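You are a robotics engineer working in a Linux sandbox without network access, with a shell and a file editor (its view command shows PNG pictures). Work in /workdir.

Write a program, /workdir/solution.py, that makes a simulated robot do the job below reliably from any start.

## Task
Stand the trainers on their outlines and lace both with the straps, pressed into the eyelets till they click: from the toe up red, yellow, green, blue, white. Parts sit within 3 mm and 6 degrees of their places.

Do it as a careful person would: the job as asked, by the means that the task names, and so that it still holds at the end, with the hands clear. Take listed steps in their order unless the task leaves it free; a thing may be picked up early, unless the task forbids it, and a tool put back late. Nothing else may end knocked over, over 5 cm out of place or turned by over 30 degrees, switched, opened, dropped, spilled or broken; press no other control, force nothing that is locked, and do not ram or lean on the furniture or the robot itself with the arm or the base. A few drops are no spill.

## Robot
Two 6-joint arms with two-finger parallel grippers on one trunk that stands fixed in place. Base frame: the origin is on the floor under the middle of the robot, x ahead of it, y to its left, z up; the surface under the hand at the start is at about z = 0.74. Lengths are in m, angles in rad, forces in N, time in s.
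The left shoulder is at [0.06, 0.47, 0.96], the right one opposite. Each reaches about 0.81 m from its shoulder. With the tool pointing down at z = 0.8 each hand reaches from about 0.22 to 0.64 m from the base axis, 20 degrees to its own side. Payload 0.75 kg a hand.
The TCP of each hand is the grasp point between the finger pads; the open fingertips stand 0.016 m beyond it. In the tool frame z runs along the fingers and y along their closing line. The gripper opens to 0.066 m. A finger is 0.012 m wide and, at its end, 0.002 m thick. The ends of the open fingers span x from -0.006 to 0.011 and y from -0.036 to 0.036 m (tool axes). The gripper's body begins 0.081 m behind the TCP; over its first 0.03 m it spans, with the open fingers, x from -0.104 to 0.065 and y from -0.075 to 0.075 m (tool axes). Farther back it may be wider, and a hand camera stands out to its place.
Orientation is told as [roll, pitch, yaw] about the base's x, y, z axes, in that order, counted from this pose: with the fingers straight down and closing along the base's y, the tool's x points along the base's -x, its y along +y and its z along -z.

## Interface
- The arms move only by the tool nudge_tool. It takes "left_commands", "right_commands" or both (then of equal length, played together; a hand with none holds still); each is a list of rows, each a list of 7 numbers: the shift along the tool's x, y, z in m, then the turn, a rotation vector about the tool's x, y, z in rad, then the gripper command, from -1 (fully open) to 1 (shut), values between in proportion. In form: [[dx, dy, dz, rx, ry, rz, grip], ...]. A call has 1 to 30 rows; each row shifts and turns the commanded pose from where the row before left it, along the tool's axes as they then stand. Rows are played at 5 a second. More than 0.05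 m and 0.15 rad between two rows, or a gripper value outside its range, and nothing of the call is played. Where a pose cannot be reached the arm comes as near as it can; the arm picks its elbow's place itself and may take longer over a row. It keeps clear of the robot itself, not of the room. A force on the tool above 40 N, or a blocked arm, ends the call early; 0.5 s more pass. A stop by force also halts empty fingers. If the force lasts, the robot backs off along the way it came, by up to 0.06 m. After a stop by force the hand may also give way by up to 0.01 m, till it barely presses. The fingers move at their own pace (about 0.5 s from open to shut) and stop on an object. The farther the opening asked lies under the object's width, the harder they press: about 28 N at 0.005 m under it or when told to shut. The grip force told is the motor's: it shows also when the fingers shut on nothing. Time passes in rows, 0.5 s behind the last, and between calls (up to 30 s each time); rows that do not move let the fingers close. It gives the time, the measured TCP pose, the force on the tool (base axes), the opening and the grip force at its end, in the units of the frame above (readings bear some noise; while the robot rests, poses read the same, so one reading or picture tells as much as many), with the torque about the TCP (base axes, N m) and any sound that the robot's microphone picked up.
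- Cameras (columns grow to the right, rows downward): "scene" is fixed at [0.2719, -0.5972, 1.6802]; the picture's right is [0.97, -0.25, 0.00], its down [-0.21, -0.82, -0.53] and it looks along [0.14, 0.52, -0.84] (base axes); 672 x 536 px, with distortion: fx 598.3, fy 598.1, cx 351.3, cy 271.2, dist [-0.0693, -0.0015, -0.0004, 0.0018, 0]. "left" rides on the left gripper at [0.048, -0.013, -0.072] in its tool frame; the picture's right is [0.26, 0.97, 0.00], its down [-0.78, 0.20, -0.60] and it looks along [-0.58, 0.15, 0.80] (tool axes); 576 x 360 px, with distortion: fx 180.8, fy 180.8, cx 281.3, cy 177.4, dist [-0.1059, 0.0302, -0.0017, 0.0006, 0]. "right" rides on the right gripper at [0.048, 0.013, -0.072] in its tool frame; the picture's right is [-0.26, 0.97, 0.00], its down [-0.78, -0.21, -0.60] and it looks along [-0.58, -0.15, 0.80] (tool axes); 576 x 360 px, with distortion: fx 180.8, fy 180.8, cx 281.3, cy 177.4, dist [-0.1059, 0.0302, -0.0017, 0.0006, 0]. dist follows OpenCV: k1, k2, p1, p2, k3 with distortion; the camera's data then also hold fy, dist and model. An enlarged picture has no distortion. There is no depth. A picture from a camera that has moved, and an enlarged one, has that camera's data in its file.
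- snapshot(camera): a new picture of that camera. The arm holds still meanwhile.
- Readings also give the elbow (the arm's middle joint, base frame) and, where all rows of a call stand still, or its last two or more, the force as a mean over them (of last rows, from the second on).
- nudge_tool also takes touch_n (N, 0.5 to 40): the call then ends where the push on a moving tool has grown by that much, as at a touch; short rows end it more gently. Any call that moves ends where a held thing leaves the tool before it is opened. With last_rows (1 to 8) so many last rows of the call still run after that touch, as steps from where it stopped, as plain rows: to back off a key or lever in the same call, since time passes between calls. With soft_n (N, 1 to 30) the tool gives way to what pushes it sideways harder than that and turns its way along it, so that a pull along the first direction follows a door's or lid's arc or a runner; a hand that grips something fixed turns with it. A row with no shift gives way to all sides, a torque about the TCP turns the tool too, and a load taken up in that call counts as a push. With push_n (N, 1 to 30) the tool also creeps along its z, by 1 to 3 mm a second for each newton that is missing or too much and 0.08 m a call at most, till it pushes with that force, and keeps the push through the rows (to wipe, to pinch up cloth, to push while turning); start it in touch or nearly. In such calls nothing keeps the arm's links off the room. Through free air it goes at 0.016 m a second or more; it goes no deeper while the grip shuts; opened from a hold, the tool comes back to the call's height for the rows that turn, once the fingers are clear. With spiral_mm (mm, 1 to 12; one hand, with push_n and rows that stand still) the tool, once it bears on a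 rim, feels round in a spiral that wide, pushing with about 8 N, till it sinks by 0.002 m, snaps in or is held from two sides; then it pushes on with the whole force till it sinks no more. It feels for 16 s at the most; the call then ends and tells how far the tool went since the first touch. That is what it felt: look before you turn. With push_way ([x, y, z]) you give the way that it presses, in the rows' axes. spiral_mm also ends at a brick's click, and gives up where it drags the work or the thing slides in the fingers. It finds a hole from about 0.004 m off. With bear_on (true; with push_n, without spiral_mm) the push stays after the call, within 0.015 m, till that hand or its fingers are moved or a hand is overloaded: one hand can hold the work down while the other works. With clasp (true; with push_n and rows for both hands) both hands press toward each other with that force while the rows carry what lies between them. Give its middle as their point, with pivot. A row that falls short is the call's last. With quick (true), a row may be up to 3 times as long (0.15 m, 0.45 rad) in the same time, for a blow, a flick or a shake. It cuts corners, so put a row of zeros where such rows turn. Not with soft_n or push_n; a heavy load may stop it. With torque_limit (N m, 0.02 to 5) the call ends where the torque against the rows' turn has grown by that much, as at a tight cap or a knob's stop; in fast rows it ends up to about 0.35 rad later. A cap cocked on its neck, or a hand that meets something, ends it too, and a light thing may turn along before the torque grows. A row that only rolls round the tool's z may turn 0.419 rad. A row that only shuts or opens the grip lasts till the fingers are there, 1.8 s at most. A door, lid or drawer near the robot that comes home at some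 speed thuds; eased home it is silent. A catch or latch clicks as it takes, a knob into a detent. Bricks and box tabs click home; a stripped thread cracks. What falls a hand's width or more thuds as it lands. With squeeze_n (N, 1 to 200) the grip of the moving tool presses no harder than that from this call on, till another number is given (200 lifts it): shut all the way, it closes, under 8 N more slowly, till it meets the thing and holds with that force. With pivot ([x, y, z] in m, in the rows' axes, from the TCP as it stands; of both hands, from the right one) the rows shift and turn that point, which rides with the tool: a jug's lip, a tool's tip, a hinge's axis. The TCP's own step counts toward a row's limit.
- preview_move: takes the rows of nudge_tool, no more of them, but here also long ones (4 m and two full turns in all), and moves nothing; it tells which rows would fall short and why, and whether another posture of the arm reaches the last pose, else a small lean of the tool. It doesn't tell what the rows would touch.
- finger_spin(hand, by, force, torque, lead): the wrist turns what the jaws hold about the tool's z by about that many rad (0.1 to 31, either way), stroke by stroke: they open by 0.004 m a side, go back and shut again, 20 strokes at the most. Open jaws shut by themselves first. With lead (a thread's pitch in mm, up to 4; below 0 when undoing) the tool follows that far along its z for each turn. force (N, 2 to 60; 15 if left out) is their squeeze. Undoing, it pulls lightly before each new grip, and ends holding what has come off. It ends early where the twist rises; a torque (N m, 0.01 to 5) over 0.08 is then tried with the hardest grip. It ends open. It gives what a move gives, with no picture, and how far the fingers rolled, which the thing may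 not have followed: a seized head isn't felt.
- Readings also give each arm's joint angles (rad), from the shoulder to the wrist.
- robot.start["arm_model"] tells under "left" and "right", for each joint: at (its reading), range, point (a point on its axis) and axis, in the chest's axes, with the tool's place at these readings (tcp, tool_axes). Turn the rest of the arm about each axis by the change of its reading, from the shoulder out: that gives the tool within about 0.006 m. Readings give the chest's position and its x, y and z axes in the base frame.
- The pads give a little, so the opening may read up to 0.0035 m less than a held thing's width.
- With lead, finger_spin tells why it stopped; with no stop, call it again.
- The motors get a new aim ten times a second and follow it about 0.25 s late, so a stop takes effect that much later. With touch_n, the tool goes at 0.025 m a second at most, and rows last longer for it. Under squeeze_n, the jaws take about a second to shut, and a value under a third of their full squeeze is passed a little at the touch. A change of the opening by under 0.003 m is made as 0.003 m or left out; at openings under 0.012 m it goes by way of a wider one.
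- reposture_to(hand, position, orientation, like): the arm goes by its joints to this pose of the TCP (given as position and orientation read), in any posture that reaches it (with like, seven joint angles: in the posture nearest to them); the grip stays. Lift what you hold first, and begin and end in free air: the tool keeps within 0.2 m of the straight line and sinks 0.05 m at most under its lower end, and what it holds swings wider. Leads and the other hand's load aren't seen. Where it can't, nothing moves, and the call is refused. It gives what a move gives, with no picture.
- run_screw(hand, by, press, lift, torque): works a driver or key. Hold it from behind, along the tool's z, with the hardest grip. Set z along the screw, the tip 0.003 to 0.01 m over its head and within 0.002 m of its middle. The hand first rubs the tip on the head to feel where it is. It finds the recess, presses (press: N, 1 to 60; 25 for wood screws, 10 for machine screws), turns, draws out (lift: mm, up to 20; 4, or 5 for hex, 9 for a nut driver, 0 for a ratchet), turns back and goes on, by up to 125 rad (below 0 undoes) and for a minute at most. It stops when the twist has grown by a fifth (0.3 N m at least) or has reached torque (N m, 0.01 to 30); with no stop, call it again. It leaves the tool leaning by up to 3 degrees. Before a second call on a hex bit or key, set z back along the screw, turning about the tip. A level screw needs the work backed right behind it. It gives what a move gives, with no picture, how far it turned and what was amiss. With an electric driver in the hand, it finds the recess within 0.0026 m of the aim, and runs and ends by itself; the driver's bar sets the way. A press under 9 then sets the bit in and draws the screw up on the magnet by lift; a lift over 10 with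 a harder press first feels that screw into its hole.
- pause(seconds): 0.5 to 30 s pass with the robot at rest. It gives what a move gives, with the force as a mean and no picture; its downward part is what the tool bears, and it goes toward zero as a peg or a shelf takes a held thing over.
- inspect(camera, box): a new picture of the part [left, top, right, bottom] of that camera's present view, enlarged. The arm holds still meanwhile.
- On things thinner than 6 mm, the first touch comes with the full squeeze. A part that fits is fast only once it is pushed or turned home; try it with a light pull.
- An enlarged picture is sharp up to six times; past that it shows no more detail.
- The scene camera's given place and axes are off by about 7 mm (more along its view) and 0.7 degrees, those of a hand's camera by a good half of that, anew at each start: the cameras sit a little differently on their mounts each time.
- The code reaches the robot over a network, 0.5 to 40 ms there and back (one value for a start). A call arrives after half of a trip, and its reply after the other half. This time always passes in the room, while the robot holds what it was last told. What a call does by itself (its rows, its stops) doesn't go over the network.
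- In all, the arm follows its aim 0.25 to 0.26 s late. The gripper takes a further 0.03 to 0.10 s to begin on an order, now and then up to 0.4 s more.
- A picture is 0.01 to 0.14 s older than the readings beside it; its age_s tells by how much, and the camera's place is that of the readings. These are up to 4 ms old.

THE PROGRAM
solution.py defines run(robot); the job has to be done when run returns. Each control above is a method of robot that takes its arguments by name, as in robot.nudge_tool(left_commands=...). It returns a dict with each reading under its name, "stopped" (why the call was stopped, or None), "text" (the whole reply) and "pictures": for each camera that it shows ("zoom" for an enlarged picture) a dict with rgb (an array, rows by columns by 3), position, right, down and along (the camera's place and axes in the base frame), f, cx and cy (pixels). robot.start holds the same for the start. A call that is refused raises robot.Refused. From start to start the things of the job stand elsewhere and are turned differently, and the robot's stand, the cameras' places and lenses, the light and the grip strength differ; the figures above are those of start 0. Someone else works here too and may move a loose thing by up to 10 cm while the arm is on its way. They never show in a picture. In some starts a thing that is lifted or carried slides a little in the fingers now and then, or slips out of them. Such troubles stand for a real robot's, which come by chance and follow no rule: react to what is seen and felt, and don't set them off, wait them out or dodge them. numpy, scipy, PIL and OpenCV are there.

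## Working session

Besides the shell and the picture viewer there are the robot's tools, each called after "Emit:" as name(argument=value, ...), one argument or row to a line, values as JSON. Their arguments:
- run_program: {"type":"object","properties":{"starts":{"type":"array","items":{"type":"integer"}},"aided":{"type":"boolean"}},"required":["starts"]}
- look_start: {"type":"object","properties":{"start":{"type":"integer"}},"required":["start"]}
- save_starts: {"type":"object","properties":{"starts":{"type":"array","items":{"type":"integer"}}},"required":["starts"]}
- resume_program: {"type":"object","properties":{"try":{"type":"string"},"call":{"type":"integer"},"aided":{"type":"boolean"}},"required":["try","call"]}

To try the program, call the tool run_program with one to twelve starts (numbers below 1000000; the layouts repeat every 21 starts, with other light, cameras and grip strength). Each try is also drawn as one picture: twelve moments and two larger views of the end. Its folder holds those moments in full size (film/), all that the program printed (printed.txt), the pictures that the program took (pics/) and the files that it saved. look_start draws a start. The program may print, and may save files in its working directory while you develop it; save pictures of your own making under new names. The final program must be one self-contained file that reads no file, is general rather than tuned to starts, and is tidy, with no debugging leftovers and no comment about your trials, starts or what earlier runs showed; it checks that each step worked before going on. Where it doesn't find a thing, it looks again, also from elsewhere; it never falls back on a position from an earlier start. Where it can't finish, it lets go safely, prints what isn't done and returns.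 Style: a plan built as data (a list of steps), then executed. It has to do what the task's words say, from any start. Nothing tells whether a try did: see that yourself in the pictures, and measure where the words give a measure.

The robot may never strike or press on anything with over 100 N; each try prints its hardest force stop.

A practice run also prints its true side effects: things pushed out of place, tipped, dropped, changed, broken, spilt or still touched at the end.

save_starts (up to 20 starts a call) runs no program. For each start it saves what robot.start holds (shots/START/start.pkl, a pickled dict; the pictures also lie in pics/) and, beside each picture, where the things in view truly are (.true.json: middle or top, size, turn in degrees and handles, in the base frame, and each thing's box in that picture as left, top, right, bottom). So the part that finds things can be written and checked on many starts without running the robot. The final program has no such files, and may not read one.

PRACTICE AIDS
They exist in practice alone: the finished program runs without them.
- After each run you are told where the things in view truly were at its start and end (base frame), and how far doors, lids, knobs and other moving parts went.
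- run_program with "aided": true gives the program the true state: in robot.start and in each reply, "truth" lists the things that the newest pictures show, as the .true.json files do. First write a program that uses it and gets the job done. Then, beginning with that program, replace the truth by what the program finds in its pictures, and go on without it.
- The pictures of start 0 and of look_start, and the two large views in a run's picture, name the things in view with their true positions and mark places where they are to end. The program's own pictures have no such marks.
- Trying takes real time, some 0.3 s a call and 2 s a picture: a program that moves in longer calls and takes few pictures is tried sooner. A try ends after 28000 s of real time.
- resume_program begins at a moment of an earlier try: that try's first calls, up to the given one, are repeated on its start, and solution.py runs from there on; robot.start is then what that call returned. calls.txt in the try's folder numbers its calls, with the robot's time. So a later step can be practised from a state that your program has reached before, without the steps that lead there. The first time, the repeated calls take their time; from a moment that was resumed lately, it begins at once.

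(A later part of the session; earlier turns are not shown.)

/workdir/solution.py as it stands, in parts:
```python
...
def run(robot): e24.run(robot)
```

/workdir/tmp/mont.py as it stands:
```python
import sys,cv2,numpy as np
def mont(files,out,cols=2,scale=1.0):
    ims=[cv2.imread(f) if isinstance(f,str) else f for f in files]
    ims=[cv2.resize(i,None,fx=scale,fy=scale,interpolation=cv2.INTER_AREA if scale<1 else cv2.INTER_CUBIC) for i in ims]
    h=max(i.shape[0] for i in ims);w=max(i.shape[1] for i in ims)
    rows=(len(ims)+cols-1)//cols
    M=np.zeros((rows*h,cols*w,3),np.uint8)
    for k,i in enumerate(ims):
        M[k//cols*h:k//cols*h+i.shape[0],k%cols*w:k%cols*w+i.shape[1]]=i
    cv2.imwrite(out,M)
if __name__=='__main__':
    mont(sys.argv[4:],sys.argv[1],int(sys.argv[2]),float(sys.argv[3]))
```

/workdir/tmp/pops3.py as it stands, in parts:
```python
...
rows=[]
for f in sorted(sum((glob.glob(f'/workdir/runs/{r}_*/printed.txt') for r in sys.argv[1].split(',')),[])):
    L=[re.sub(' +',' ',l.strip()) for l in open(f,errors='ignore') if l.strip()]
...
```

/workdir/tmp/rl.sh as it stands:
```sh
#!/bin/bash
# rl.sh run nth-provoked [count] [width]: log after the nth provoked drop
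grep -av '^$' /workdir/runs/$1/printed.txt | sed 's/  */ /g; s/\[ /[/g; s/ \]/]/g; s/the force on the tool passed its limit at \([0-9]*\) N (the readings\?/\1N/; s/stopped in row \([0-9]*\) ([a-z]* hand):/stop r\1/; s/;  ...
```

Emit:
run_program(
  starts=[22,23,24,25,27,28,30,31,58,1020],
  aided=true,
)

```text
start 22: the program ran to its end; ended at 684 s after 808 calls; force stops 11, the hardest at 40 N; side effects: none; picture: runs/096_start22/film.png
truly, at the start (base frame, m): washed left trainer middle [0.539, -0.234, 0.801], turned 87.0 degrees; washed right trainer middle [0.557, 0.178, 0.801], turned 85.0 degrees; red lace strap middle [0.387, -0.376, 0.744], turned 69.0 degrees; yellow lace strap middle [0.7, -0.358, 0.744], turned -69.0 degrees; green lace strap middle [0.445, -0.363, 0.757], turned -90.0 degrees; blue lace strap middle [0.315, -0.248, 0.744], turned -134.0 degrees; white lace strap middle [0.355, -0.094, 0.744], turned 69.0 degrees; red lace strap middle [0.35, 0.267, 0.744], turned -56.0 degrees; yellow lace strap middle [0.332, 0.149, 0.744], turned -149.0 degrees; green lace strap middle [0.509, 0.356, 0.744], turned -2.0 degrees; blue lace strap middle [0.631, 0.4, 0.744], turned 39.0 degrees; white lace strap middle [0.663, 0.298, 0.744], turned -22.0 degrees; tongue of the washed left trainer middle [0.54, -0.236, 0.828], turned to -0.0 degrees (shut 0.0, open 50.0); tongue of the washed right trainer middle [0.559, 0.179, 0.828], turned to -0.0 degrees (shut 0.0, open 50.0); pleated air filter middle [0.435, -0.53, 0.75], turned -90.0 degrees; cartridge cap middle [0.6, -0.457, 0.753], turned -90.0 degrees
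truly, at the end (base frame, m): washed left trainer middle [0.562, -0.098, 0.813], turned 90.0 degrees; washed right trainer middle [0.561, 0.037, 0.813], turned 89.0 degrees; red lace strap middle [0.528, -0.1, 0.836], turned 89.0 degrees; yellow lace strap middle [0.7, -0.358, 0.744], turned -69.0 degrees; green lace strap middle [0.445, -0.363, 0.757], turned -90.0 degrees; blue lace strap middle [0.315, -0.248, 0.744], turned -134.0 degrees; white lace strap middle [0.355, -0.094, 0.744], turned 69.0 degrees; red lace strap middle [0.487, -0.029, 0.766], turned 5.0 degrees; yellow lace strap middle [0.332, 0.149, 0.744], turned -149.0 degrees; green lace strap middle [0.509, 0.356, 0.744], turned -2.0 degrees; blue lace strap middle [0.631, 0.4, 0.744], turned 39.0 degrees; white lace strap middle [0.663, 0.298, 0.744], turned -22.0 degrees
truly, parts that move: tongue of the washed left trainer turns from 0 (shut) to 50 (open) degrees: -0 at the start, -0 to -0 on the way, -0 at the end; tongue of the washed right trainer turns from 0 (shut) to 50 (open) degrees: -0 at the start, -0 to -0 on the way, -0 at the end

start 23: the program ran to its end; ended at 874 s after 1117 calls; force stops 1, the hardest at 40 N; side effects: none; picture: runs/096_start23/film.png
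truly, at the start (base frame, m): washed left trainer middle [0.563, -0.229, 0.801], turned 88.0 degrees; washed right trainer middle [0.571, 0.183, 0.801], turned 86.0 degrees; red lace strap middle [0.525, -0.363, 0.757], turned -90.0 degrees; yellow lace strap middle [0.305, -0.323, 0.744], turned 94.0 degrees; green lace strap middle [0.332, -0.224, 0.744], turned 4.0 degrees; blue lace strap middle [0.409, -0.352, 0.744], turned -72.0 degrees; white lace strap middle [0.33, -0.103, 0.744], turned -147.0 degrees; yellow lace strap middle [0.355, 0.176, 0.744], turned 80.0 degrees; green lace strap middle [0.3, 0.145, 0.744], turned 111.0 degrees; blue lace strap middle [0.621, 0.392, 0.744], turned 143.0 degrees; white lace strap middle [0.274, 0.024, 0.744], turned -78.0 degrees; tongue of the washed left trainer middle [0.564, -0.231, 0.828], turned to -0.0 degrees (shut 0.0, open 50.0); tongue of the washed right trainer middle [0.572, 0.184, 0.828], turned to -0.0 degrees (shut 0.0, open 50.0); pleated air filter middle [0.435, -0.53, 0.75], turned -90.0 degrees; cartridge cap middle [0.6, -0.457, 0.753], turned -90.0 degrees; filter grille middle [0.518, -0.53, 0.747], turned -90.0 degrees
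truly, at the end (base frame, m): washed left trainer middle [0.559, -0.099, 0.813], turned 90.0 degrees; washed right trainer middle [0.56, 0.038, 0.813], turned 91.0 degrees; red lace strap middle [0.524, -0.101, 0.836], turned -90.0 degrees; yellow lace strap middle [0.482, -0.034, 0.766], turned 30.0 degrees; green lace strap middle [0.332, -0.224, 0.744], turned 4.0 degrees; blue lace strap middle [0.409, -0.352, 0.744], turned -72.0 degrees; white lace strap middle [0.33, -0.103, 0.744], turned -147.0 degrees; red lace strap middle [0.526, 0.039, 0.836], turned 91.0 degrees; yellow lace strap middle [0.355, 0.176, 0.744], turned 80.0 degrees; green lace strap middle [0.3, 0.145, 0.744], turned 111.0 degrees; blue lace strap middle [0.621, 0.392, 0.744], turned 143.0 degrees; white lace strap middle [0.274, 0.024, 0.744], turned -78.0 degrees
truly, parts that move: tongue of the washed left trainer turns from 0 (shut) to 50 (open) degrees: -0 at the start, -0 to -0 on the way, -0 at the end; tongue of the washed right trainer turns from 0 (shut) to 50 (open) degrees: -0 at the start, -0 to -0 on the way, -0 at the end

start 24: the program ran to its end; ended at 1129 s after 1139 calls; force stops 6, the hardest at 48 N; side effects: none; picture: runs/096_start24/film.png
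truly, at the start (base frame, m): washed left trainer middle [0.524, -0.239, 0.801], turned 90.0 degrees; washed right trainer middle [0.557, 0.175, 0.801], turned 89.0 degrees; red lace strap middle [0.525, -0.363, 0.757], turned -90.0 degrees; yellow lace strap middle [0.605, -0.363, 0.757], turned -90.0 degrees; green lace strap middle [0.445, -0.363, 0.757], turned -90.0 degrees; blue lace strap middle [0.755, -0.291, 0.744], turned -87.0 degrees; white lace strap middle [0.355, -0.347, 0.744], turned 105.0 degrees; red lace strap middle [0.669, 0.289, 0.744], turned 88.0 degrees; yellow lace strap middle [0.394, 0.285, 0.744], turned 110.0 degrees; green lace strap middle [0.605, 0.303, 0.757], turned -90.0 degrees; blue lace strap middle [0.323, 0.226, 0.744], turned -124.0 degrees; white lace strap middle [0.632, 0.399, 0.744], turned 156.0 degrees; tongue of the washed left trainer middle [0.526, -0.241, 0.828], turned to -0.0 degrees (shut 0.0, open 50.0); tongue of the washed right trainer middle [0.559, 0.176, 0.828], turned to -0.0 degrees (shut 0.0, open 50.0); blue foam bottle middle [0.53, 0.415, 0.793], turned -90.0 degrees; pleated air filter middle [0.435, -0.53, 0.75], turned -90.0 degrees
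truly, at the end (base frame, m): washed left trainer middle [0.56, -0.099, 0.813], turned 90.0 degrees; washed right trainer middle [0.56, 0.038, 0.813], turned 91.0 degrees; red lace strap middle [0.526, -0.1, 0.836], turned -91.0 degrees; yellow lace strap middle [0.542, -0.1, 0.845], turned 88.0 degrees; green lace strap middle [0.445, -0.363, 0.757], turned -90.0 degrees; blue lace strap middle [0.755, -0.291, 0.744], turned -87.0 degrees; white lace strap middle [0.355, -0.347, 0.744], turned 105.0 degrees; red lace strap middle [0.526, 0.039, 0.836], turned 91.0 degrees; yellow lace strap middle [0.438, 0.174, 0.744], turned 102.0 degrees; green lace strap middle [0.605, 0.303, 0.757], turned -90.0 degrees; blue lace strap middle [0.323, 0.226, 0.744], turned -124.0 degrees; white lace strap middle [0.632, 0.399, 0.744], turned 156.0 degrees
truly, parts that move: tongue of the washed left trainer turns from 0 (shut) to 50 (open) degrees: -0 at the start, -0 to -0 on the way, -0 at the end; tongue of the washed right trainer turns from 0 (shut) to 50 (open) degrees: -0 at the start, -0 to -0 on the way, -0 at the end

start 25: the program ran to its end; ended at 713 s after 699 calls; force stops 4, the hardest at 40 N; side effects: none; picture: runs/096_start25/film.png
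truly, at the start (base frame, m): washed left trainer middle [0.56, -0.246, 0.801], turned 90.0 degrees; washed right trainer middle [0.573, 0.187, 0.801], turned 93.0 degrees; red lace strap middle [0.427, -0.386, 0.757], turned -22.0 degrees; yellow lace strap middle [0.282, -0.165, 0.744], turned 78.0 degrees; green lace strap middle [0.282, -0.275, 0.744], turned 24.0 degrees; blue lace strap middle [0.723, -0.373, 0.744], turned 47.0 degrees; white lace strap middle [0.41, -0.334, 0.744], turned 51.0 degrees; red lace strap middle [0.339, 0.174, 0.744], turned 175.0 degrees; yellow lace strap middle [0.363, 0.299, 0.744], turned 125.0 degrees; white lace strap middle [0.621, 0.401, 0.744], turned -100.0 degrees; tongue of the washed right trainer middle [0.575, 0.189, 0.828], turned to -0.0 degrees (shut 0.0, open 50.0); tongue of the washed left trainer middle [0.562, -0.248, 0.828], turned to -0.0 degrees (shut 0.0, open 50.0); blue foam bottle middle [0.53, 0.415, 0.793], turned -90.0 degrees; pleated air filter middle [0.435, -0.53, 0.75], turned -90.0 degrees; cartridge cap middle [0.6, -0.457, 0.753], turned -90.0 degrees; filter grille middle [0.518, -0.53, 0.747], turned -90.0 degrees
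truly, at the end (base frame, m): washed left trainer middle [0.559, -0.1, 0.813], turned 90.0 degrees; washed right trainer middle [0.562, 0.037, 0.813], turned 91.0 degrees; red lace strap middle [0.525, -0.101, 0.836], turned 89.0 degrees; yellow lace strap middle [0.282, -0.165, 0.744], turned 78.0 degrees; green lace strap middle [0.282, -0.275, 0.744], turned 24.0 degrees; blue lace strap middle [0.723, -0.373, 0.744], turned 47.0 degrees; white lace strap middle [0.41, -0.334, 0.744], turned 51.0 degrees; red lace strap middle [0.481, -0.035, 0.766], turned -154.0 degrees; yellow lace strap middle [0.363, 0.299, 0.744], turned 125.0 degrees; green lace strap middle [0.605, 0.303, 0.757], turned -90.0 degrees; blue lace strap middle [0.728, 0.288, 0.744], turned -9.0 degrees; white lace strap middle [0.621, 0.401, 0.744], turned -100.0 degrees
truly, parts that move: tongue of the washed right trainer turns from 0 (shut) to 50 (open) degrees: -0 at the start, -0 to -0 on the way, -0 at the end; tongue of the washed left trainer turns from 0 (shut) to 50 (open) degrees: -0 at the start, -0 to -0 on the way, -0 at the end

start 27: the program ran to its end; ended at 1043 s after 968 calls; force stops 2, the hardest at 40 N; side effects: none; picture: runs/096_start27/film.png
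truly, at the start (base frame, m): washed left trainer middle [0.581, -0.248, 0.801], turned 91.0 degrees; washed right trainer middle [0.582, 0.178, 0.801], turned 85.0 degrees; red lace strap middle [0.258, -0.124, 0.744], turned -132.0 degrees; yellow lace strap middle [0.74, -0.356, 0.744], turned -152.0 degrees; green lace strap middle [0.285, -0.295, 0.744], turned -39.0 degrees; blue lace strap middle [0.378, -0.326, 0.744], turned 70.0 degrees; white lace strap middle [0.346, -0.167, 0.744], turned -174.0 degrees; red lace strap middle [0.282, 0.237, 0.744], turned 53.0 degrees; yellow lace strap middle [0.366, 0.117, 0.744], turned 78.0 degrees; green lace strap middle [0.608, 0.416, 0.744], turned -16.0 degrees; blue lace strap middle [0.485, 0.303, 0.757], turned -90.0 degrees; white lace strap middle [0.525, 0.303, 0.757], turned -90.0 degrees; tongue of the washed left trainer middle [0.583, -0.251, 0.828], turned to -0.0 degrees (shut 0.0, open 50.0); pleated air filter middle [0.435, -0.53, 0.75], turned -90.0 degrees; cartridge cap middle [0.6, -0.457, 0.753], turned -90.0 degrees; tongue of the washed right trainer middle [0.583, 0.179, 0.828], turned to -0.0 degrees (shut 0.0, open 50.0)
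truly, at the end (base frame, m): washed left trainer middle [0.558, -0.098, 0.813], turned 89.0 degrees; washed right trainer middle [0.56, 0.038, 0.813], turned 91.0 degrees; red lace strap middle [0.524, -0.099, 0.836], turned 89.0 degrees; yellow lace strap middle [0.54, -0.1, 0.845], turned -92.0 degrees; green lace strap middle [0.556, -0.1, 0.854], turned 89.0 degrees; blue lace strap middle [0.378, -0.326, 0.744], turned 70.0 degrees; white lace strap middle [0.346, -0.167, 0.744], turned -174.0 degrees; red lace strap middle [0.526, 0.039, 0.836], turned 91.0 degrees; yellow lace strap middle [0.542, 0.039, 0.845], turned -88.0 degrees; green lace strap middle [0.608, 0.416, 0.744], turned -16.0 degrees; blue lace strap middle [0.485, 0.303, 0.757], turned -90.0 degrees; white lace strap middle [0.525, 0.303, 0.757], turned -90.0 degrees
truly, parts that move: tongue of the washed left trainer turns from 0 (shut) to 50 (open) degrees: -0 at the start, -0 to -0 on the way, -0 at the end; tongue of the washed right trainer turns from 0 (shut) to 50 (open) degrees: -0 at the start, -0 to -0 on the way, -0 at the end

start 28: the program ran to its end; ended at 1068 s after 1246 calls; force stops 7, the hardest at 40 N; side effects: none; picture: runs/096_start28/film.png
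truly, at the start (base frame, m): washed left trainer middle [0.571, -0.2, 0.801], turned 90.0 degrees; washed right trainer middle [0.593, 0.212, 0.801], turned 88.0 degrees; red lace strap middle [0.353, -0.072, 0.744], turned -177.0 degrees; yellow lace strap middle [0.363, -0.224, 0.744], turned -50.0 degrees; green lace strap middle [0.263, -0.179, 0.744], turned -9.0 degrees; blue lace strap middle [0.248, -0.293, 0.744], turned -173.0 degrees; white lace strap middle [0.485, -0.313, 0.757], turned -90.0 degrees; red lace strap middle [0.289, 0.396, 0.744], turned 164.0 degrees; yellow lace strap middle [0.625, 0.467, 0.744], turned 6.0 degrees; green lace strap middle [0.737, 0.355, 0.744], turned -155.0 degrees; blue lace strap middle [0.339, 0.117, 0.744], turned 165.0 degrees; white lace strap middle [0.525, 0.353, 0.757], turned -90.0 degrees; tongue of the washed left trainer middle [0.573, -0.202, 0.828], turned to -0.0 degrees (shut 0.0, open 50.0); tongue of the washed right trainer middle [0.595, 0.214, 0.828], turned to -0.0 degrees (shut 0.0, open 50.0); pleated air filter middle [0.435, -0.48, 0.75], turned -90.0 degrees; cartridge cap middle [0.6, -0.407, 0.753], turned -90.0 degrees
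truly, at the end (base frame, m): washed left trainer middle [0.562, -0.05, 0.813], turned 90.0 degrees; washed right trainer middle [0.562, 0.091, 0.813], turned 89.0 degrees; red lace strap middle [0.528, -0.052, 0.836], turned -91.0 degrees; yellow lace strap middle [0.544, -0.052, 0.845], turned 90.0 degrees; green lace strap middle [0.263, -0.179, 0.744], turned -9.0 degrees; blue lace strap middle [0.248, -0.293, 0.744], turned -173.0 degrees; white lace strap middle [0.485, -0.313, 0.757], turned -90.0 degrees; red lace strap middle [0.528, 0.092, 0.836], turned 91.0 degrees; green lace strap middle [0.737, 0.355, 0.744], turned -155.0 degrees; blue lace strap middle [0.339, 0.117, 0.744], turned 165.0 degrees; white lace strap middle [0.525, 0.353, 0.757], turned -90.0 degrees
truly, parts that move: tongue of the washed left trainer turns from 0 (shut) to 50 (open) degrees: -0 at the start, -0 to -0 on the way, -0 at the end; tongue of the washed right trainer turns from 0 (shut) to 50 (open) degrees: -0 at the start, -0 to -0 on the way, -0 at the end

start 30: the program ran to its end; ended at 1165 s after 1131 calls; force stops 31, the hardest at 72 N; side effects: none; picture: runs/096_start30/film.png
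truly, at the start (base frame, m): washed left trainer middle [0.578, -0.243, 0.801], turned 91.0 degrees; washed right trainer middle [0.484, 0.175, 0.801], turned 91.0 degrees; red lace strap middle [0.356, -0.37, 0.744], turned -39.0 degrees; yellow lace strap middle [0.605, -0.363, 0.757], turned -90.0 degrees; green lace strap middle [0.413, -0.403, 0.744], turned -93.0 degrees; blue lace strap middle [0.565, -0.363, 0.757], turned -90.0 degrees; white lace strap middle [0.323, -0.008, 0.744], turned 71.0 degrees; red lace strap middle [0.407, 0.289, 0.744], turned 72.0 degrees; yellow lace strap middle [0.527, 0.359, 0.744], turned -11.0 degrees; green lace strap middle [0.681, 0.213, 0.744], turned -147.0 degrees; white lace strap middle [0.302, 0.303, 0.744], turned 51.0 degrees; tongue of the washed left trainer middle [0.58, -0.245, 0.828], turned to -0.0 degrees (shut 0.0, open 50.0); tongue of the washed right trainer middle [0.486, 0.177, 0.828], turned to -0.0 degrees (shut 0.0, open 50.0); pleated air filter middle [0.435, -0.53, 0.75], turned -90.0 degrees; cartridge cap middle [0.6, -0.457, 0.753], turned -90.0 degrees
truly, at the end (base frame, m): washed left trainer middle [0.562, -0.096, 0.813], turned 90.0 degrees; washed right trainer middle [0.562, 0.039, 0.813], turned 89.0 degrees; red lace strap middle [0.528, -0.098, 0.836], turned 88.0 degrees; yellow lace strap middle [0.544, -0.098, 0.845], turned -91.0 degrees; green lace strap middle [0.413, -0.403, 0.744], turned -93.0 degrees; blue lace strap middle [0.565, -0.363, 0.757], turned -90.0 degrees; white lace strap middle [0.323, -0.008, 0.744], turned 71.0 degrees; red lace strap middle [0.528, 0.041, 0.836], turned -90.0 degrees; green lace strap middle [0.681, 0.213, 0.744], turned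 -147.0 degrees; blue lace strap middle [0.689, 0.295, 0.744], turned -137.0 degrees; white lace strap middle [0.302, 0.303, 0.744], turned 51.0 degrees
truly, parts that move: tongue of the washed left trainer turns from 0 (shut) to 50 (open) degrees: -0 at the start, -0 to -0 on the way, -0 at the end; tongue of the washed right trainer turns from 0 (shut) to 50 (open) degrees: -0 at the start, -0 to -0 on the way, -0 at the end

start 31: the program ran to its end; ended at 801 s after 995 calls; force stops 0; side effects: none; picture: runs/096_start31/film.png
truly, at the start (base frame, m): washed left trainer middle [0.601, -0.229, 0.801], turned 87.0 degrees; washed right trainer middle [0.564, 0.162, 0.801], turned 86.0 degrees; red lace strap middle [0.28, -0.135, 0.744], turned 88.0 degrees; yellow lace strap middle [0.281, -0.341, 0.744], turned -105.0 degrees; green lace strap middle [0.726, -0.369, 0.744], turned 77.0 degrees; blue lace strap middle [0.565, -0.363, 0.757], turned -90.0 degrees; white lace strap middle [0.485, -0.363, 0.757], turned -90.0 degrees; red lace strap middle [0.314, 0.329, 0.744], turned 154.0 degrees; yellow lace strap middle [0.284, 0.189, 0.744], turned 77.0 degrees; green lace strap middle [0.618, 0.358, 0.744], turned -175.0 degrees; blue lace strap middle [0.351, 0.027, 0.744], turned -124.0 degrees; white lace strap middle [0.525, 0.303, 0.757], turned -90.0 degrees; tongue of the washed right trainer middle [0.566, 0.163, 0.828], turned to -0.0 degrees (shut 0.0, open 50.0); tongue of the washed left trainer middle [0.603, -0.231, 0.828], turned to -0.0 degrees (shut 0.0, open 50.0); pleated air filter middle [0.435, -0.53, 0.75], turned -90.0 degrees
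truly, at the end (base frame, m): washed left trainer middle [0.562, -0.097, 0.813], turned 90.0 degrees; washed right trainer middle [0.558, 0.038, 0.813], turned 91.0 degrees; red lace strap middle [0.528, -0.098, 0.836], turned 89.0 degrees; yellow lace strap middle [0.464, -0.046, 0.787], turned 41.0 degrees; green lace strap middle [0.726, -0.369, 0.744], turned 77.0 degrees; blue lace strap middle [0.565, -0.363, 0.757], turned -90.0 degrees; white lace strap middle [0.485, -0.363, 0.757], turned -90.0 degrees; red lace strap middle [0.524, 0.039, 0.836], turned -88.0 degrees; yellow lace strap middle [0.284, 0.189, 0.744], turned 77.0 degrees; green lace strap middle [0.618, 0.358, 0.744], turned -175.0 degrees; blue lace strap middle [0.351, 0.027, 0.744], turned -124.0 degrees; white lace strap middle [0.525, 0.303, 0.757], turned -90.0 degrees
truly, parts that move: tongue of the washed right trainer turns from 0 (shut) to 50 (open) degrees: -0 at the start, -0 to -0 on the way, -0 at the end; tongue of the washed left trainer turns from 0 (shut) to 50 (open) degrees: -0 at the start, -0 to -0 on the way, -0 at the end

start 58: the program ran to its end; ended at 924 s after 1006 calls; force stops 6, the hardest at 40 N; side effects: none; picture: runs/096_start58/film.png
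truly, at the start (base frame, m): washed left trainer middle [0.595, -0.239, 0.801], turned 94.0 degrees; washed right trainer middle [0.583, 0.176, 0.801], turned 85.0 degrees; red lace strap middle [0.28, -0.306, 0.744], turned 10.0 degrees; yellow lace strap middle [0.378, -0.243, 0.744], turned 39.0 degrees; green lace strap middle [0.445, -0.363, 0.757], turned -90.0 degrees; blue lace strap middle [0.361, -0.411, 0.744], turned -87.0 degrees; white lace strap middle [0.689, -0.345, 0.744], turned -17.0 degrees; red lace strap middle [0.302, 0.028, 0.744], turned 139.0 degrees; yellow lace strap middle [0.646, 0.35, 0.744], turned -135.0 degrees; green lace strap middle [0.605, 0.303, 0.757], turned -90.0 degrees; white lace strap middle [0.382, 0.134, 0.744], turned -102.0 degrees; tongue of the washed left trainer middle [0.597, -0.241, 0.828], turned to -0.0 degrees (shut 0.0, open 50.0); tongue of the washed right trainer middle [0.585, 0.177, 0.828], turned to -0.0 degrees (shut 0.0, open 50.0); pleated air filter middle [0.435, -0.53, 0.75], turned -90.0 degrees; cartridge cap middle [0.6, -0.457, 0.753], turned -90.0 degrees; filter grille middle [0.518, -0.53, 0.747], turned -90.0 degrees
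truly, at the end (base frame, m): washed left trainer middle [0.562, -0.099, 0.813], turned 91.0 degrees; washed right trainer middle [0.562, 0.041, 0.813], turned 89.0 degrees; red lace strap middle [0.528, -0.101, 0.836], turned 90.0 degrees; yellow lace strap middle [0.485, -0.029, 0.764], turned -32.0 degrees; green lace strap middle [0.445, -0.363, 0.757], turned -90.0 degrees; blue lace strap middle [0.361, -0.411, 0.744], turned -87.0 degrees; white lace strap middle [0.689, -0.345, 0.744], turned -17.0 degrees; red lace strap middle [0.528, 0.043, 0.836], turned 90.0 degrees; yellow lace strap middle [0.646, 0.35, 0.744], turned -135.0 degrees; green lace strap middle [0.605, 0.303, 0.757], turned -90.0 degrees; blue lace strap middle [0.628, 0.43, 0.744], turned -36.0 degrees; white lace strap middle [0.382, 0.134, 0.744], turned -102.0 degrees
truly, parts that move: tongue of the washed left trainer turns from 0 (shut) to 50 (open) degrees: -0 at the start, -0 to -0 on the way, -0 at the end; tongue of the washed right trainer turns from 0 (shut) to 50 (open) degrees: -0 at the start, -0 to -0 on the way, -0 at the end

start 1020: the program ran to its end; ended at 527 s after 549 calls; force stops 11, the hardest at 65 N; side effects: none; picture: runs/096_start1020/film.png
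truly, at the start (base frame, m): washed left trainer middle [0.445, -0.228, 0.801], turned 89.0 degrees; washed right trainer middle [0.596, 0.17, 0.801], turned 88.0 degrees; red lace strap middle [0.667, -0.348, 0.744], turned -110.0 degrees; yellow lace strap middle [0.328, -0.353, 0.744], turned 84.0 degrees; green lace strap middle [0.322, -0.022, 0.744], turned 117.0 degrees; blue lace strap middle [0.574, -0.32, 0.757], turned -23.0 degrees; white lace strap middle [0.681, -0.203, 0.744], turned -100.0 degrees; red lace strap middle [0.565, 0.303, 0.757], turned -90.0 degrees; yellow lace strap middle [0.697, 0.283, 0.744], turned 114.0 degrees; green lace strap middle [0.316, 0.133, 0.744], turned 74.0 degrees; blue lace strap middle [0.485, 0.303, 0.757], turned -90.0 degrees; white lace strap middle [0.602, 0.416, 0.744], turned 37.0 degrees; tongue of the washed left trainer middle [0.447, -0.23, 0.828], turned to -0.0 degrees (shut 0.0, open 50.0); tongue of the washed right trainer middle [0.597, 0.171, 0.828], turned to -0.0 degrees (shut 0.0, open 50.0); pleated air filter middle [0.435, -0.53, 0.75], turned -90.0 degrees; cartridge cap middle [0.6, -0.457, 0.753], turned -90.0 degrees
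truly, at the end (base frame, m): washed left trainer middle [0.562, -0.099, 0.813], turned 91.0 degrees; washed right trainer middle [0.56, 0.04, 0.813], turned 90.0 degrees; red lace strap middle [0.482, -0.024, 0.767], turned 153.0 degrees; yellow lace strap middle [0.328, -0.353, 0.744], turned 84.0 degrees; green lace strap middle [0.322, -0.022, 0.744], turned 117.0 degrees; blue lace strap middle [0.574, -0.32, 0.757], turned -23.0 degrees; white lace strap middle [0.681, -0.203, 0.744], turned -100.0 degrees; red lace strap middle [0.565, 0.303, 0.757], turned -90.0 degrees; yellow lace strap middle [0.697, 0.283, 0.744], turned 114.0 degrees; green lace strap middle [0.316, 0.133, 0.744], turned 74.0 degrees; blue lace strap middle [0.485, 0.303, 0.757], turned -90.0 degrees; white lace strap middle [0.602, 0.416, 0.744], turned 37.0 degrees
truly, parts that move: tongue of the washed left trainer turns from 0 (shut) to 50 (open) degrees: -0 at the start, -0 to -0 on the way, -0 at the end; tongue of the washed right trainer turns from 0 (shut) to 50 (open) degrees: -0 at the start, -0 to -0 on the way, -0 at the end
```

```bash
cd /workdir; grep -a "RESULT\|Error" runs/096_*/printed.txt | sed 's/runs\/096_start//; s/\/printed.txt:RESULT//' | cut -c1-100; python3 tmp/pops3.py 096 | cut -c1-200; grep -ac " pop " runs/096_*/printed.txt | tr '\n' ' ' | sed 's/runs\/096_start//g; s/\/printed.txt//g'
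```

```text
1020 left red drop [0. 8. 8.] -> dropped in 37s
1020 left red drop [39. 39. 31.] too long
22 left red drop [-1.  8.  9.] -> dropped in 58s
22 left red drop [-69.  68.  37.] -> None in 59s
22 right red drop [-0.  9.  9.] -> dropped in 39s
22 right red drop [-39.   8.  27.] too long
23 left red drop [ 1. 11.  9.] -> dropped in 62s
23 left red drop [ 4. 43. 23.] -> None in 76s
23 right red drop [-1.  7. 11.] -> dropped in 90s
23 right red drop [-3. 27. 30.] -> None in 74s
23 left yellow drop [ 1. 14.  8.] -> dropped in 28s
23 left yellow drop [30. 50. 35.] -> the yellow strap of the left trainer was not found in 316s
24 left red drop [-1.  9. 11.] -> dropped in 27s
24 left red drop [-47.  70.  22.] -> None in 35s
24 right red drop [ 2.  6. 13.] -> dropped in 65s
24 right red drop [34. 30. 24.] -> None in 76s
24 left yellow drop [-2. 12. 12.] -> dropped in 28s
24 left yellow drop [-1. 23. 34.] -> None in 60s
24 right yellow drop [-1.  8.  9.] -> dropped in 172s
24 right yellow drop [-26.  21.  24.] too long
25 left red drop [-1.  6.  9.] -> dropped in 55s
25 left red drop [-14.  10.  35.] -> None in 35s
25 right red drop [-1. 12.  9.] -> dropped in 68s
25 right red drop [-48.  63.  26.] too long
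27 left red drop [1. 9. 9.] -> dropped in 66s
27 left red drop [12. 39. 20.] -> None in 64s
27 right red drop [-1. 13. 13.] -> dropped in 54s
27 right red drop [-4. 38. 24.] -> None in 61s
27 left yellow drop [-1. 12. 12.] -> dropped in 28s
27 left yellow drop [11. 49. 20.] -> None in 91s
27 right yellow drop [1. 8. 9.] -> dropped in 100s
27 right yellow drop [-6. 28. 20.] -> None in 40s
27 left green drop [ 1. 13. 14.] -> None in 119s
28 left red drop [ 1. 13. 13.] -> dropped in 34s
28 left red drop [-13.  16.  33.] -> None in 35s
28 right red drop [ 1.  7. 14.] -> dropped in 52s
28 right red drop [-9. 26. 29.] -> None in 72s
28 left yellow drop [ 0.  7. 12.] -> dropped in 117s
28 left yellow drop [-6. 48. 35.] -> None in 62s
28 right yellow drop [-1. 10. 14.] -> dropped in 57s
28 right yellow drop [-52.  11.  39.] too long
30 left red drop [-1.  9.  9.] -> dropped in 36s
30 left red drop [-63.  26.  22.] -> None in 106s
30 right red drop [ 2.  9. 11.] -> dropped in 34s
30 right red drop [49. 59. 30.] -> None in 102s
30 left yellow drop [-0.  7. 13.] -> dropped in 65s
30 left yellow drop [-29.  26.  24.] -> None in 81s
30 right yellow drop [-1.  7.  9.] -> dropped in 64s
30 right yellow drop [-61.  72.  33.] too long
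31 left red drop [ 2.  7. 12.] -> dropped in 37s
31 left red drop [ 5.  2. 21.] -> None in 118s
31 right red drop [ 2. 12.  9.] -> dropped in 33s
31 right red drop [-11.  14.  25.] -> None in 60s
31 left yellow drop [ 1. 11. 12.] -> dropped in 92s
31 left yellow drop [24. 55. 34.] -> the yellow strap of the left trainer was not found in 211s
58 left red drop [-1. 13.  9.] -> dropped in 57s
58 left red drop [10.  7. 25.] -> None in 67s
58 right red drop [-1. 14. 11.] -> dropped in 56s
58 right red drop [ 2. 47. 33.] -> None in 66s
58 left yellow drop [1. 7. 9.] -> dropped in 65s
58 left yellow drop [41.  3. 28.] too long
Counter({('l-red', False): 9, ('r-red', False): 8, ('l-yellow', False): 4, ('r-yellow', False): 2, ('l-red', True): 2, ('l-green', False): 1, ('r-red', True): 1})
l seat 9 [-0.1 -1.  -0.2 -2.1  0.  -0.8] [0.1 0.1 0.2 0.9 0.1 0.8]
l hold 9 [ 0.  -0.6  0.2 -3.1 -0.4  0.8] [0.1 2.2 0.5 3.4 0.6 0.8]
l before 9 [ 0.1 -0.9  1.1 -0.8  0.1 -0.4] [0.4 0.3 0.9 2.  0.2 0.3]
  POP 096:30 246s slant54flip1  before [ 0.3 -0.9  1.6  0.1  0.7 -0.7] seat [-0.2 -0.8  0.  -1.6 -0.2 -0.6] hold [ 0.2 -0.2 -0.2 -3.6 -1.6  1.5] F [ 2.8  8.  26.7] True
  POP 096:31 226s slant54flip1  before [ 1.1 -0.2  3.3  0.3  0.2  0.1] seat [-0.1 -1.  -0.1 -2.6 -0.1 -1. ] hold [ 0.1 -0.6 -0.  -6.  -0.8  1.1] F [-9.1 -7.4 26.7] True
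r seat 8 [ 0.1 -1.1 -0.2 -1.6  0.2  0.3] [0.1 0.2 0.1 0.7 0.3 0.4]
r hold 8 [ 0.  -0.5  0.1 -4.4  0.4 -0.5] [0.2 0.3 0.1 1.  0.8 0.4]
r before 8 [-0.2 -1.2  1.4 -0.8  0.1  0.3] [0.7 0.3 0.9 0.9 0.3 0.4]
  POP 096:30 430s slant66flip1  before [-0.3 -1.   1.  -0.5 -0.1  0.2] seat [ 0.1 -0.6 -0.  -1.7  0.2 -0.6] hold [ 0.4 -0.1 -0.3 -4.6 -0.4 -2.7] F [-14.1  16.1  31.4] True
1020:0 22:0 23:0 24:2 25:0 27:0 28:0 30:2 31:1 58:0 
```

```bash
cd /workdir; tmp/rl.sh 096_start22 4 45 125; echo ------; tmp/rl.sh 096_start1020 2 40 125
```

```text
PROVOKED [-39. 8. 27.]
338s is_seated red False [-0.3 -0.4 -6.6] [-28.2 -0.4 0.5] sup 0.00/0
340s seek_near False [0.507 0.027 0.833]
343s confirm False sup 0.42/39 [0.459 -0.039 0.774] yaw-23 up[-0.75 -0.57 -0.33]
343s confirm False sup 0.30/25 [0.469 -0.036 0.774] yaw-43 up[-0.9 -0.18 -0.39]
343s seek_near False [0.498 -0.012 0.74]
348s scene_hints red strap of the right trainer []
354s confirm False sup 0.39/33 [0.465 -0.038 0.771] yaw-77 up[-0.99 -0.15 -0.04]
354s seek_near False [0.507 0.027 0.833]
357s seek_near False [0.663 0.206 0.74]
359s seek_near False [0.625 0.376 0.74]
360s seek_near False [0.475 0.358 0.74]
362s seek_near False [0.473 0.198 0.74]
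364s seek_near False [0.305 0.36 0.74]
366s seek_near False [0.303 0.18 0.74]
368s seek_near False [0.291 -0. 0.74]
370s confirm False sup 0.30/24 [0.467 -0.036 0.77] yaw-93 up[-0.99 -0.08 0.06]
370s seek_near False [0.441 0.028 0.74]
372s seek_near False [0.641 0.026 0.74]
373s confirm False sup 0.32/26 [0.458 -0.04 0.769] yaw-46 up[-0.75 -0.66 -0.02]
373s seek_near False [0.507 0.027 0.833]
375s confirm False sup 0.47/40 [0.461 -0.038 0.774] yaw-19 up[-0.7 -0.63 -0.34]
375s confirm False sup 0.24/18 [0.471 -0.037 0.769] yaw-72 up[-0.98 -0.15 -0.09]
375s seek_near False [0.498 -0.012 0.74]
381s scene_hints red strap of the right trainer [[(0.531), (-0.066)], [(0.523), (-0.1)], [(0.45), (-0.045)]]
387s confirm True sup 0.66/107 [0.469 -0.038 0.772] yaw6 up[-0.49 -0.05 -0.87]
 grasp S-wid slant-180 lean-46 flip1 askew10 trouble 3.73 kerb -8.1 jams 0
391s track True sup 0.78/105 [-3.3 -1. -52.6] [0.8 0.4 -0.4]
392s track True sup 0.77/108 [3.1 -5.6 -27.8] [0.1 -0.1 0.4]
393s track True sup 0.82/112 [4. -8.8 -22.9] [1. 0.1 0.4]
394s track True sup 0.82/94 [2.7 -9.2 -19.1] [0.6 -0.6 -0.2]
394s pinch False w18.0
396s note left stop r9 40N F [6.1 -7.3 6.3]
399s confirm True sup 0.77/96 [0.471 -0.04 0.769] yaw5 up[-0.48 -0.03 -0.88]
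 grasp S-wid slant-180 lean46 flip1 askew10 trouble 4.84 kerb -9.6 jams 0
405s track True sup 0.82/116 [-0.1 -3.3 -35.5] [1.1 0.7 -0.3]
406s track True sup 0.79/121 [-0.1 1.7 -26.1] [-0.3 -0.6 0.3]
408s track True sup 0.84/117 [1.8 5.2 -20.1] [-1. -0.2 -0.4]
408s track True sup 0.88/119 [1.8 6.3 -16.9] [-0.2 1.1 0.1]
408s pinch False w18.4
412s note left stop r15 40N F [-16.7 24.3 -6.4]
413s note left stop r4 40N F [-21.4 28.5 -6.6]
414s note left stop r4 40N F [-20.2 26.5 -5.7]
417s confirm False sup 0.55/72 [0.472 -0.046 0.758] yaw-137 up[-0.79 0.47 0.38]
417s confirm False sup 0.43/36 [0.464 -0.04 0.769] yaw-9 up[-0.63 -0.63 -0.45]
------
PROVOKED [39. 39. 31.]
190s is_seated red False [4.6 -4.7 3.3] [-2.8 -0.6 0.8] sup 0.01/2
192s seek_near False [0.53 -0.103 0.834]
195s seek_near False [0.492 -0.065 0.74]
201s scene_hints red strap of the left trainer [[(0.589), (-0.529)], [(0.623), (-0.524)]]
208s confirm False sup 0.36/29 [0.593 -0.542 0.774] yaw51 up[-0.3 -0.84 -0.44]
208s confirm False sup 0.30/28 [0.595 -0.527 0.776] yaw55 up[0.34 0.69 0.64]
208s seek_near False [0.589 -0.529 0.766]
211s seek_near False [0.623 -0.524 0.766]
215s seek_near False [0.53 -0.103 0.834]
219s seek_near False [0.68 -0.287 0.741]
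221s confirm False sup 0.39/39 [0.597 -0.53 0.761] yaw-103 up[-0.24 -0.52 0.82]
221s confirm False sup 0.36/42 [0.597 -0.543 0.755] yaw74 up[-0.25 0.09 0.96]
221s seek_near False [0.638 -0.456 0.741]
224s confirm False sup 0.24/27 [0.608 -0.518 0.779] yaw148 up[-0.79 0.44 0.42]
224s seek_near False [0.488 -0.434 0.741]
226s seek_near False [0.49 -0.274 0.741]
228s seek_near False [0.318 -0.432 0.741]
230s seek_near False [0.32 -0.252 0.741]
232s seek_near False [0.312 -0.072 0.741]
234s seek_near False [0.462 -0.104 0.741]
236s seek_near False [0.662 -0.106 0.741]
 SCAN 0.14 right bare places 48 -> 48
237s confirm True sup 0.63/105 [0.484 -0.033 0.77] yaw146 up[0.56 0.83 -0.]
 grasp S-pin slant105 lean0 flip1 askew15 trouble 0.13 kerb -17.2 jams 0
241s track True sup 0.54/137 [-32.6 4. -49.3] [4.8 33.7 -7.9]
ATTEMPT FAILED the right arm cannot reach there
241s pinch False w12.6
 SCAN 0.14 right bare places 48 -> 48
243s confirm True sup 0.84/129 [0.485 -0.031 0.763] yaw-27 up[0.47 0.52 0.71]
 grasp S-ends slant66 lean0 flip1 askew15 trouble 0.23 kerb -14.3 jams 0
247s track False sup 0.40/123 [2.4 -3.1 -45.7] [0.4 -0.2 -0.1]
247s pinch False w25.3
 SCAN 0.14 right bare places 48 -> 48
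250s confirm True sup 0.89/136 [0.485 -0.03 0.763] yaw-27 up[0.48 0.51 0.71]
 grasp S-ends slant54 lean0 flip-1 askew15 trouble 0.40 kerb -15.2 jams 0
257s track True sup 0.91/201 [6.3 1.2 -45.7] [-0. -1.1 0.2]
258s track True sup 0.93/200 [-1.6 1.7 -23.2] [-0.2 -0.3 0.2]
259s track True sup 0.95/137 [2.9 2. -16.3] [0.9 -0.4 0.7]
260s track True sup 0.95/124 [3.2 -0. -12.8] [-0.8 0.9 -0.6]
```

```bash
cd /workdir; f=""; for s in 22 23 25 58 1020 31; do f="$f $(ls runs/096_start$s/o*seek[5-9]*.jpg | tail -n 40 | awk -v s=$s '{a[NR]=$0} END{print a[NR]}')"; done; echo $f; python3 - <<'E'
import glob,pickle,cv2,numpy as np,sys
sys.path.insert(0,'/workdir/tmp')
out=[]
for s in (22,23,25,58,1020,31):
    fs=sorted(glob.glob(f'/workdir/runs/096_start{s}/o*seek*.jpg'),key=lambda f:int(f.split('/o')[-1].split('_')[0]))
    fs=[f for f in fs if int(f.split('seek')[-1][:-4])>=55][-1]
    out.append(fs)
print(out)
import subprocess; subprocess.run(['python3','/workdir/tmp/mont.py','/workdir/tmp/m.png','3','0.9']+out)
E
grep -n "SIDE_VIEW\|END_VIEW" -A1 src/20_shapes.py; grep -n "^HAND\|^CLEAR\|^TIP" -A3 src/*.py; grep -n "def finger_solid" -A16 src/20_shapes.py
```

```text
runs/096_start22/o228_664s_red_seek64.jpg runs/096_start23/o307_846s_yellow_seek52.jpg runs/096_start25/o234_687s_red_seek77.jpg runs/096_start58/o284_908s_yellow_seek62.jpg runs/096_start1020/o187_508s_red_seek93.jpg runs/096_start31/o268_792s_yellow_seek51.jpg
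['/workdir/runs/096_start22/o228_664s_red_seek64.jpg', '/workdir/runs/096_start23/o297_827s_yellow_seek55.jpg', '/workdir/runs/096_start25/o234_687s_red_seek77.jpg', '/workdir/runs/096_start58/o284_908s_yellow_seek62.jpg', '/workdir/runs/096_start1020/o187_508s_red_seek93.jpg', '/workdir/runs/096_start31/o267_792s_yellow_seek59.jpg']
23:SIDE_VIEW = (-0.16, -0.05, 0.03), (0.065, 0.092, 0.142)  # places along a trainer, and its heights over the table
24:END_VIEW = (0.04, 0.049, 0.058), (0.142, 0.07, 0.042)  # the same across it
25-TIP = shift([0.0025, 0, 0.016])
src/10_geometry.py:22:CLEAR = TABLE + 0.175
src/10_geometry.py-23-
src/10_geometry.py-24-
src/10_geometry.py-25-class Failed(Exception):
--
src/20_shapes.py:25:TIP = shift([0.0025, 0, 0.016])
src/20_shapes.py-26-FULL_OPENING = 0.066
src/20_shapes.py-27-
src/20_shapes.py-28-
--
src/20_shapes.py:124:HAND = MM * np.vstack([lattice(low, high, 16) for low, high in (
src/20_shapes.py-125-    ([-22, -75, -120], [22, 75, -97]),
src/20_shapes.py-126-    ([-107, -24, -150], [-30, 24, -97]),
src/20_shapes.py-127-    ([30, -28, -110], [63, 28, -88]),
108:def finger_solid(opening, length=0.022):
109-    lumps = [np.array([[x, side * (opening / 2 + y), -back]
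110-                       for back in (0, length)
111-                       for x, skew in ((4.95 * MM + 0.199 * back, 0.028),
112-                                       (-4.95 * MM - 0.339 * back, -0.028))
113-                       for y in (0.089 * back - 0.09 * MM, 1.48 * MM + (0.408 + skew) * back)])
114-             for side in (-1, 1)]
115-    return Solid(lumps, lambda points: points[:, 2] > 0.002 - length)
116-
117-
118-def lattice(low, high, spacing):
119-    """Points that fill a box."""
120-    axes = [np.linspace(a, b, int((b - a) / spacing) + 2) for a, b in zip(low, high)]
121-    return np.stack(np.meshgrid(*axes), -1).reshape(-1, len(axes))
122-
123-
124-HAND = MM * np.vstack([lattice(low, high, 16) for low, high in (
```

View /workdir/tmp/m.png

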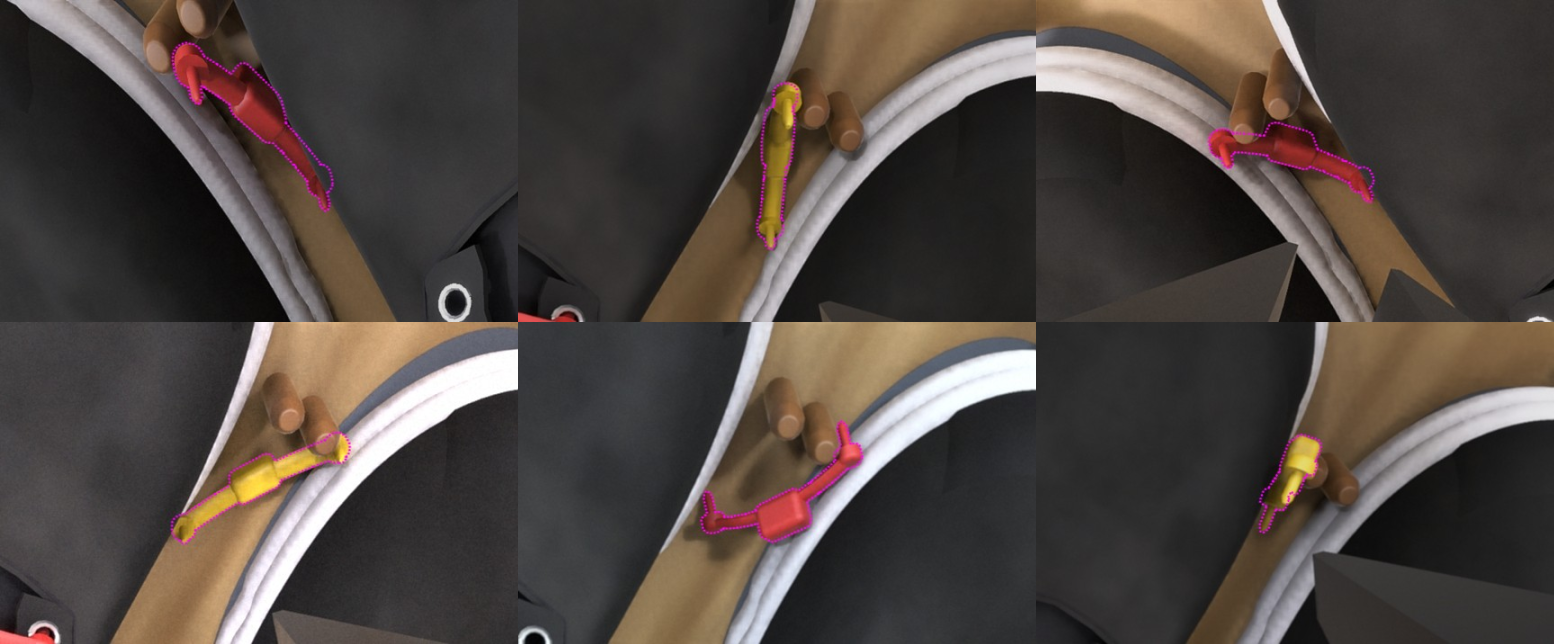

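```bash
cd /workdir; for s in 30 1020; do grep -av '^$' runs/096_start$s/printed.txt | sed 's/  */ /g; s/the force on the tool passed its limit at \([0-9]*\) N (the readings\?/\1N/; s/stopped in row \([0-9]*\) ([a-z]* hand):/stop r\1/' | grep -a -B6 -A1 " [5-9][0-9]N" | cut -c1-125 | head -24; echo ---; done; for s in 24 28 30; do grep -a "confirm True\|grasp \|pinch\|lift\|FAILED\|put_aside" runs/096_start$s/printed.txt | sed 's/  */ /g' | tail -14 | cut -c1-110; echo ----; done
```

```text
 grasp S-hgt slant90 lean-46 flip1 askew10 trouble 27.19 kerb -8.2 jams 0
994s track True sup 0.76/171 [ -3.7 -9.7 -46.5] [ 1.5 -0.6 -1.3]
996s note left stop r2 43N F [ 11.3 -19.3 -0.9]
996s track True sup 0.75/173 [ -4.7 -10.2 -40.3] [ 0.8 -1. -0.2]
996s note left stop r2 47N F [-2.8 2.2 2.7]
996s track True sup 0.79/180 [ -4.7 -10. -40.1] [ 0.5 -0.4 0.1]
998s note left stop r2 63N F [-3.9 4.8 1.5]
998s track True sup 0.77/177 [ -4.9 -9.9 -39.6] [0.3 0. 0.8]
--
 SCAN 0.14 left bare places 49 -> 49
1038s confirm True sup 0.77/127 [ 0.536 -0.06 0.755] yaw166 up[ 0.24 0.97 -0.04]
 grasp S-hgt slant90 lean-46 flip-1 askew10 trouble 35.21 kerb -8.4 jams 0
1046s track True sup 0.81/106 [ 10.8 13.6 -45.8] [-2.2 2. -1.2]
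1048s note left stop r2 40N F [-5.1 5.6 3. ]
1048s track True sup 0.83/110 [ 11.9 11.6 -42.7] [-0.8 1.4 -0. ]
1049s note left stop r3 52N F [-6.7 6.5 4.5]
1049s track True sup 0.83/111 [ 11.4 11.5 -42.1] [-0.7 0.8 -0.4]
--
1050s pinch False w18.7
 SCAN 0.14 left bare places 49 -> 49
1056s confirm True sup 0.90/151 [ 0.534 -0.057 0.756] yaw166 up[ 0.25 0.97 -0.03]
 grasp S-pin slant60 lean0 flip1 askew22 trouble 24.32 kerb -0.7 jams 0
1063s track True sup 0.91/167 [ 9.8 -1.6 -49.5] [-1.2 3. -0.4]
1064s track True sup 0.96/129 [ 20.7 -1.4 -38.7] [-2.8 -1. -1.3]
---
386s track False sup 0.14/21 [ -0.1 -12.9 -60.9] [ 2. 0.3 -0.6]
386s pinch False w20.4
 SCAN 0.14 right bare places 49 -> 49
392s confirm True sup 0.81/128 [ 0.484 -0.032 0.763] yaw-32 up[0.55 0.59 0.59]
 grasp S-pin slant70 lean0 flip1 askew15 trouble 0.39 kerb 2.9 jams 0
396s note right stop r11 the force on the tool passed its limit at 40 N (the readin F [-12.9 -8.7 -1.6]
397s note right stop r3 65N F [-10.2 -6.8 0.3]
ATTEMPT FAILED a move was stopped: stop r3 65N are from after the stop); the commanded pose is now the measured one
397s pinch False w12.7
--
446s track False sup 0.48/112 [-14.1 6.6 -56. ] [-0.7 -1.3 0.4]
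446s pinch False w24.4
 SCAN 0.14 right bare places 49 -> 49
449s confirm True sup 0.88/135 [ 0.484 -0.031 0.763] yaw152 up[0.49 0.52 0.7 ]
 grasp S-pin slant60 lean0 flip-1 askew10 trouble 0.77 kerb 3.0 jams 0
457s track True sup 0.82/208 [ 10.6 -2. -74.3] [-0.1 0.3 0.7]
458s note right stop r2 60N F [0.7 1. 3.1]
458s track True sup 0.84/214 [ 12.8 -3.8 -74.4] [0.2 0.4 0.6]
---
 grasp S-wid slant-180 lean15 flip-1 askew10 trouble 0.05 kerb -73.7 jams 0
1034s pinch False w18.6
1041s confirm True sup 0.98/126 [0.51 0.02 0.84] yaw90 up[-0.1 -0. -1. ]
 grasp S-wid slant-180 lean-38 flip1 askew15 trouble 0.80 kerb -70.4 jams 0
1049s pinch False w18.1
1057s confirm True sup 0.98/127 [0.509 0.02 0.84 ] yaw90 up[-0.12 -0.01 -0.99]
 grasp S-wid slant-180 lean-46 flip-1 askew10 trouble 0.33 kerb -71.7 jams 0
1072s pinch False w1.3
1082s confirm True sup 0.94/165 [0.504 0. 0.832] yaw-61 up[-0.85 -0.47 -0.24]
 grasp S-hgt slant90 lean15 flip-1 askew0 trouble 0.00 kerb -68.8 jams 0
1091s pinch True w9.9
1094s lift True w9.9
1104s put_aside True [0.433 0.163 0.744] yaw-80 up[-0.98 -0.18 -0. ]
 grasp L-ends slant54 lean0 flip1 askew0 trouble 0.00 kerb -99.0 jams 0
----
774s pinch False w13.0
791s confirm True sup 0.75/133 [0.565 0.013 0.752] yaw-168 up[-0.2 0.98 0.01]
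 grasp S-pin slant70 lean0 flip1 askew21 trouble 24.45 kerb 5.1 jams 0
802s pinch False w12.1
824s confirm True sup 0.90/156 [0.563 0.014 0.756] yaw-169 up[-0.18 0.98 0.01]
 grasp S-hgt slant90 lean-28 flip1 askew10 trouble 20.85 kerb -0.1 jams 0
831s pinch False w18.6
ATTEMPT FAILED the yellow strap of the right trainer was not found
961s confirm True sup 0.89/156 [0.564 0.014 0.755] yaw-169 up[-0.19 0.98 0.01]
 grasp S-pin slant70 lean0 flip-1 askew21 trouble 17.87 kerb 4.5 jams 0
968s pinch False w12.7
1022s confirm True sup 0.87/153 [0.563 0.013 0.755] yaw-169 up[-0.18 0.98 0. ]
 grasp S-hgt slant90 lean-28 flip-1 askew15 trouble 23.77 kerb 0.7 jams 0
1032s pinch False w17.0
----
1095s confirm True sup 0.63/97 [ 0.531 -0.055 0.761] yaw-160 up[ 0.53 0.7 -0.48]
 grasp S-pin slant120 lean0 flip-1 askew22 trouble 5.20 kerb -24.2 jams 0
1100s pinch False w13.3
1103s confirm True sup 0.88/149 [ 0.534 -0.058 0.757] yaw166 up[ 0.25 0.97 -0.04]
 grasp S-hgt slant90 lean-38 flip-1 askew12 trouble 16.79 kerb -0.0 jams 0
1114s pinch False w19.1
1120s confirm True sup 0.87/143 [ 0.534 -0.058 0.756] yaw166 up[ 0.25 0.97 -0.02]
 grasp S-pin slant60 lean0 flip-1 askew22 trouble 17.65 kerb -0.6 jams 0
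1125s pinch False w13.3
1129s confirm True sup 0.89/154 [ 0.533 -0.057 0.755] yaw166 up[ 0.25 0.97 -0.03]
 grasp S-pin slant60 lean0 flip-1 askew22 trouble 19.37 kerb 0.0 jams 0
1133s pinch False w13.3
1136s confirm True sup 0.84/143 [ 0.535 -0.057 0.756] yaw166 up[ 0.25 0.97 -0.02]
 grasp S-pin slant60 lean0 flip1 askew22 trouble 22.11 kerb -0.4 jams 0
----
```

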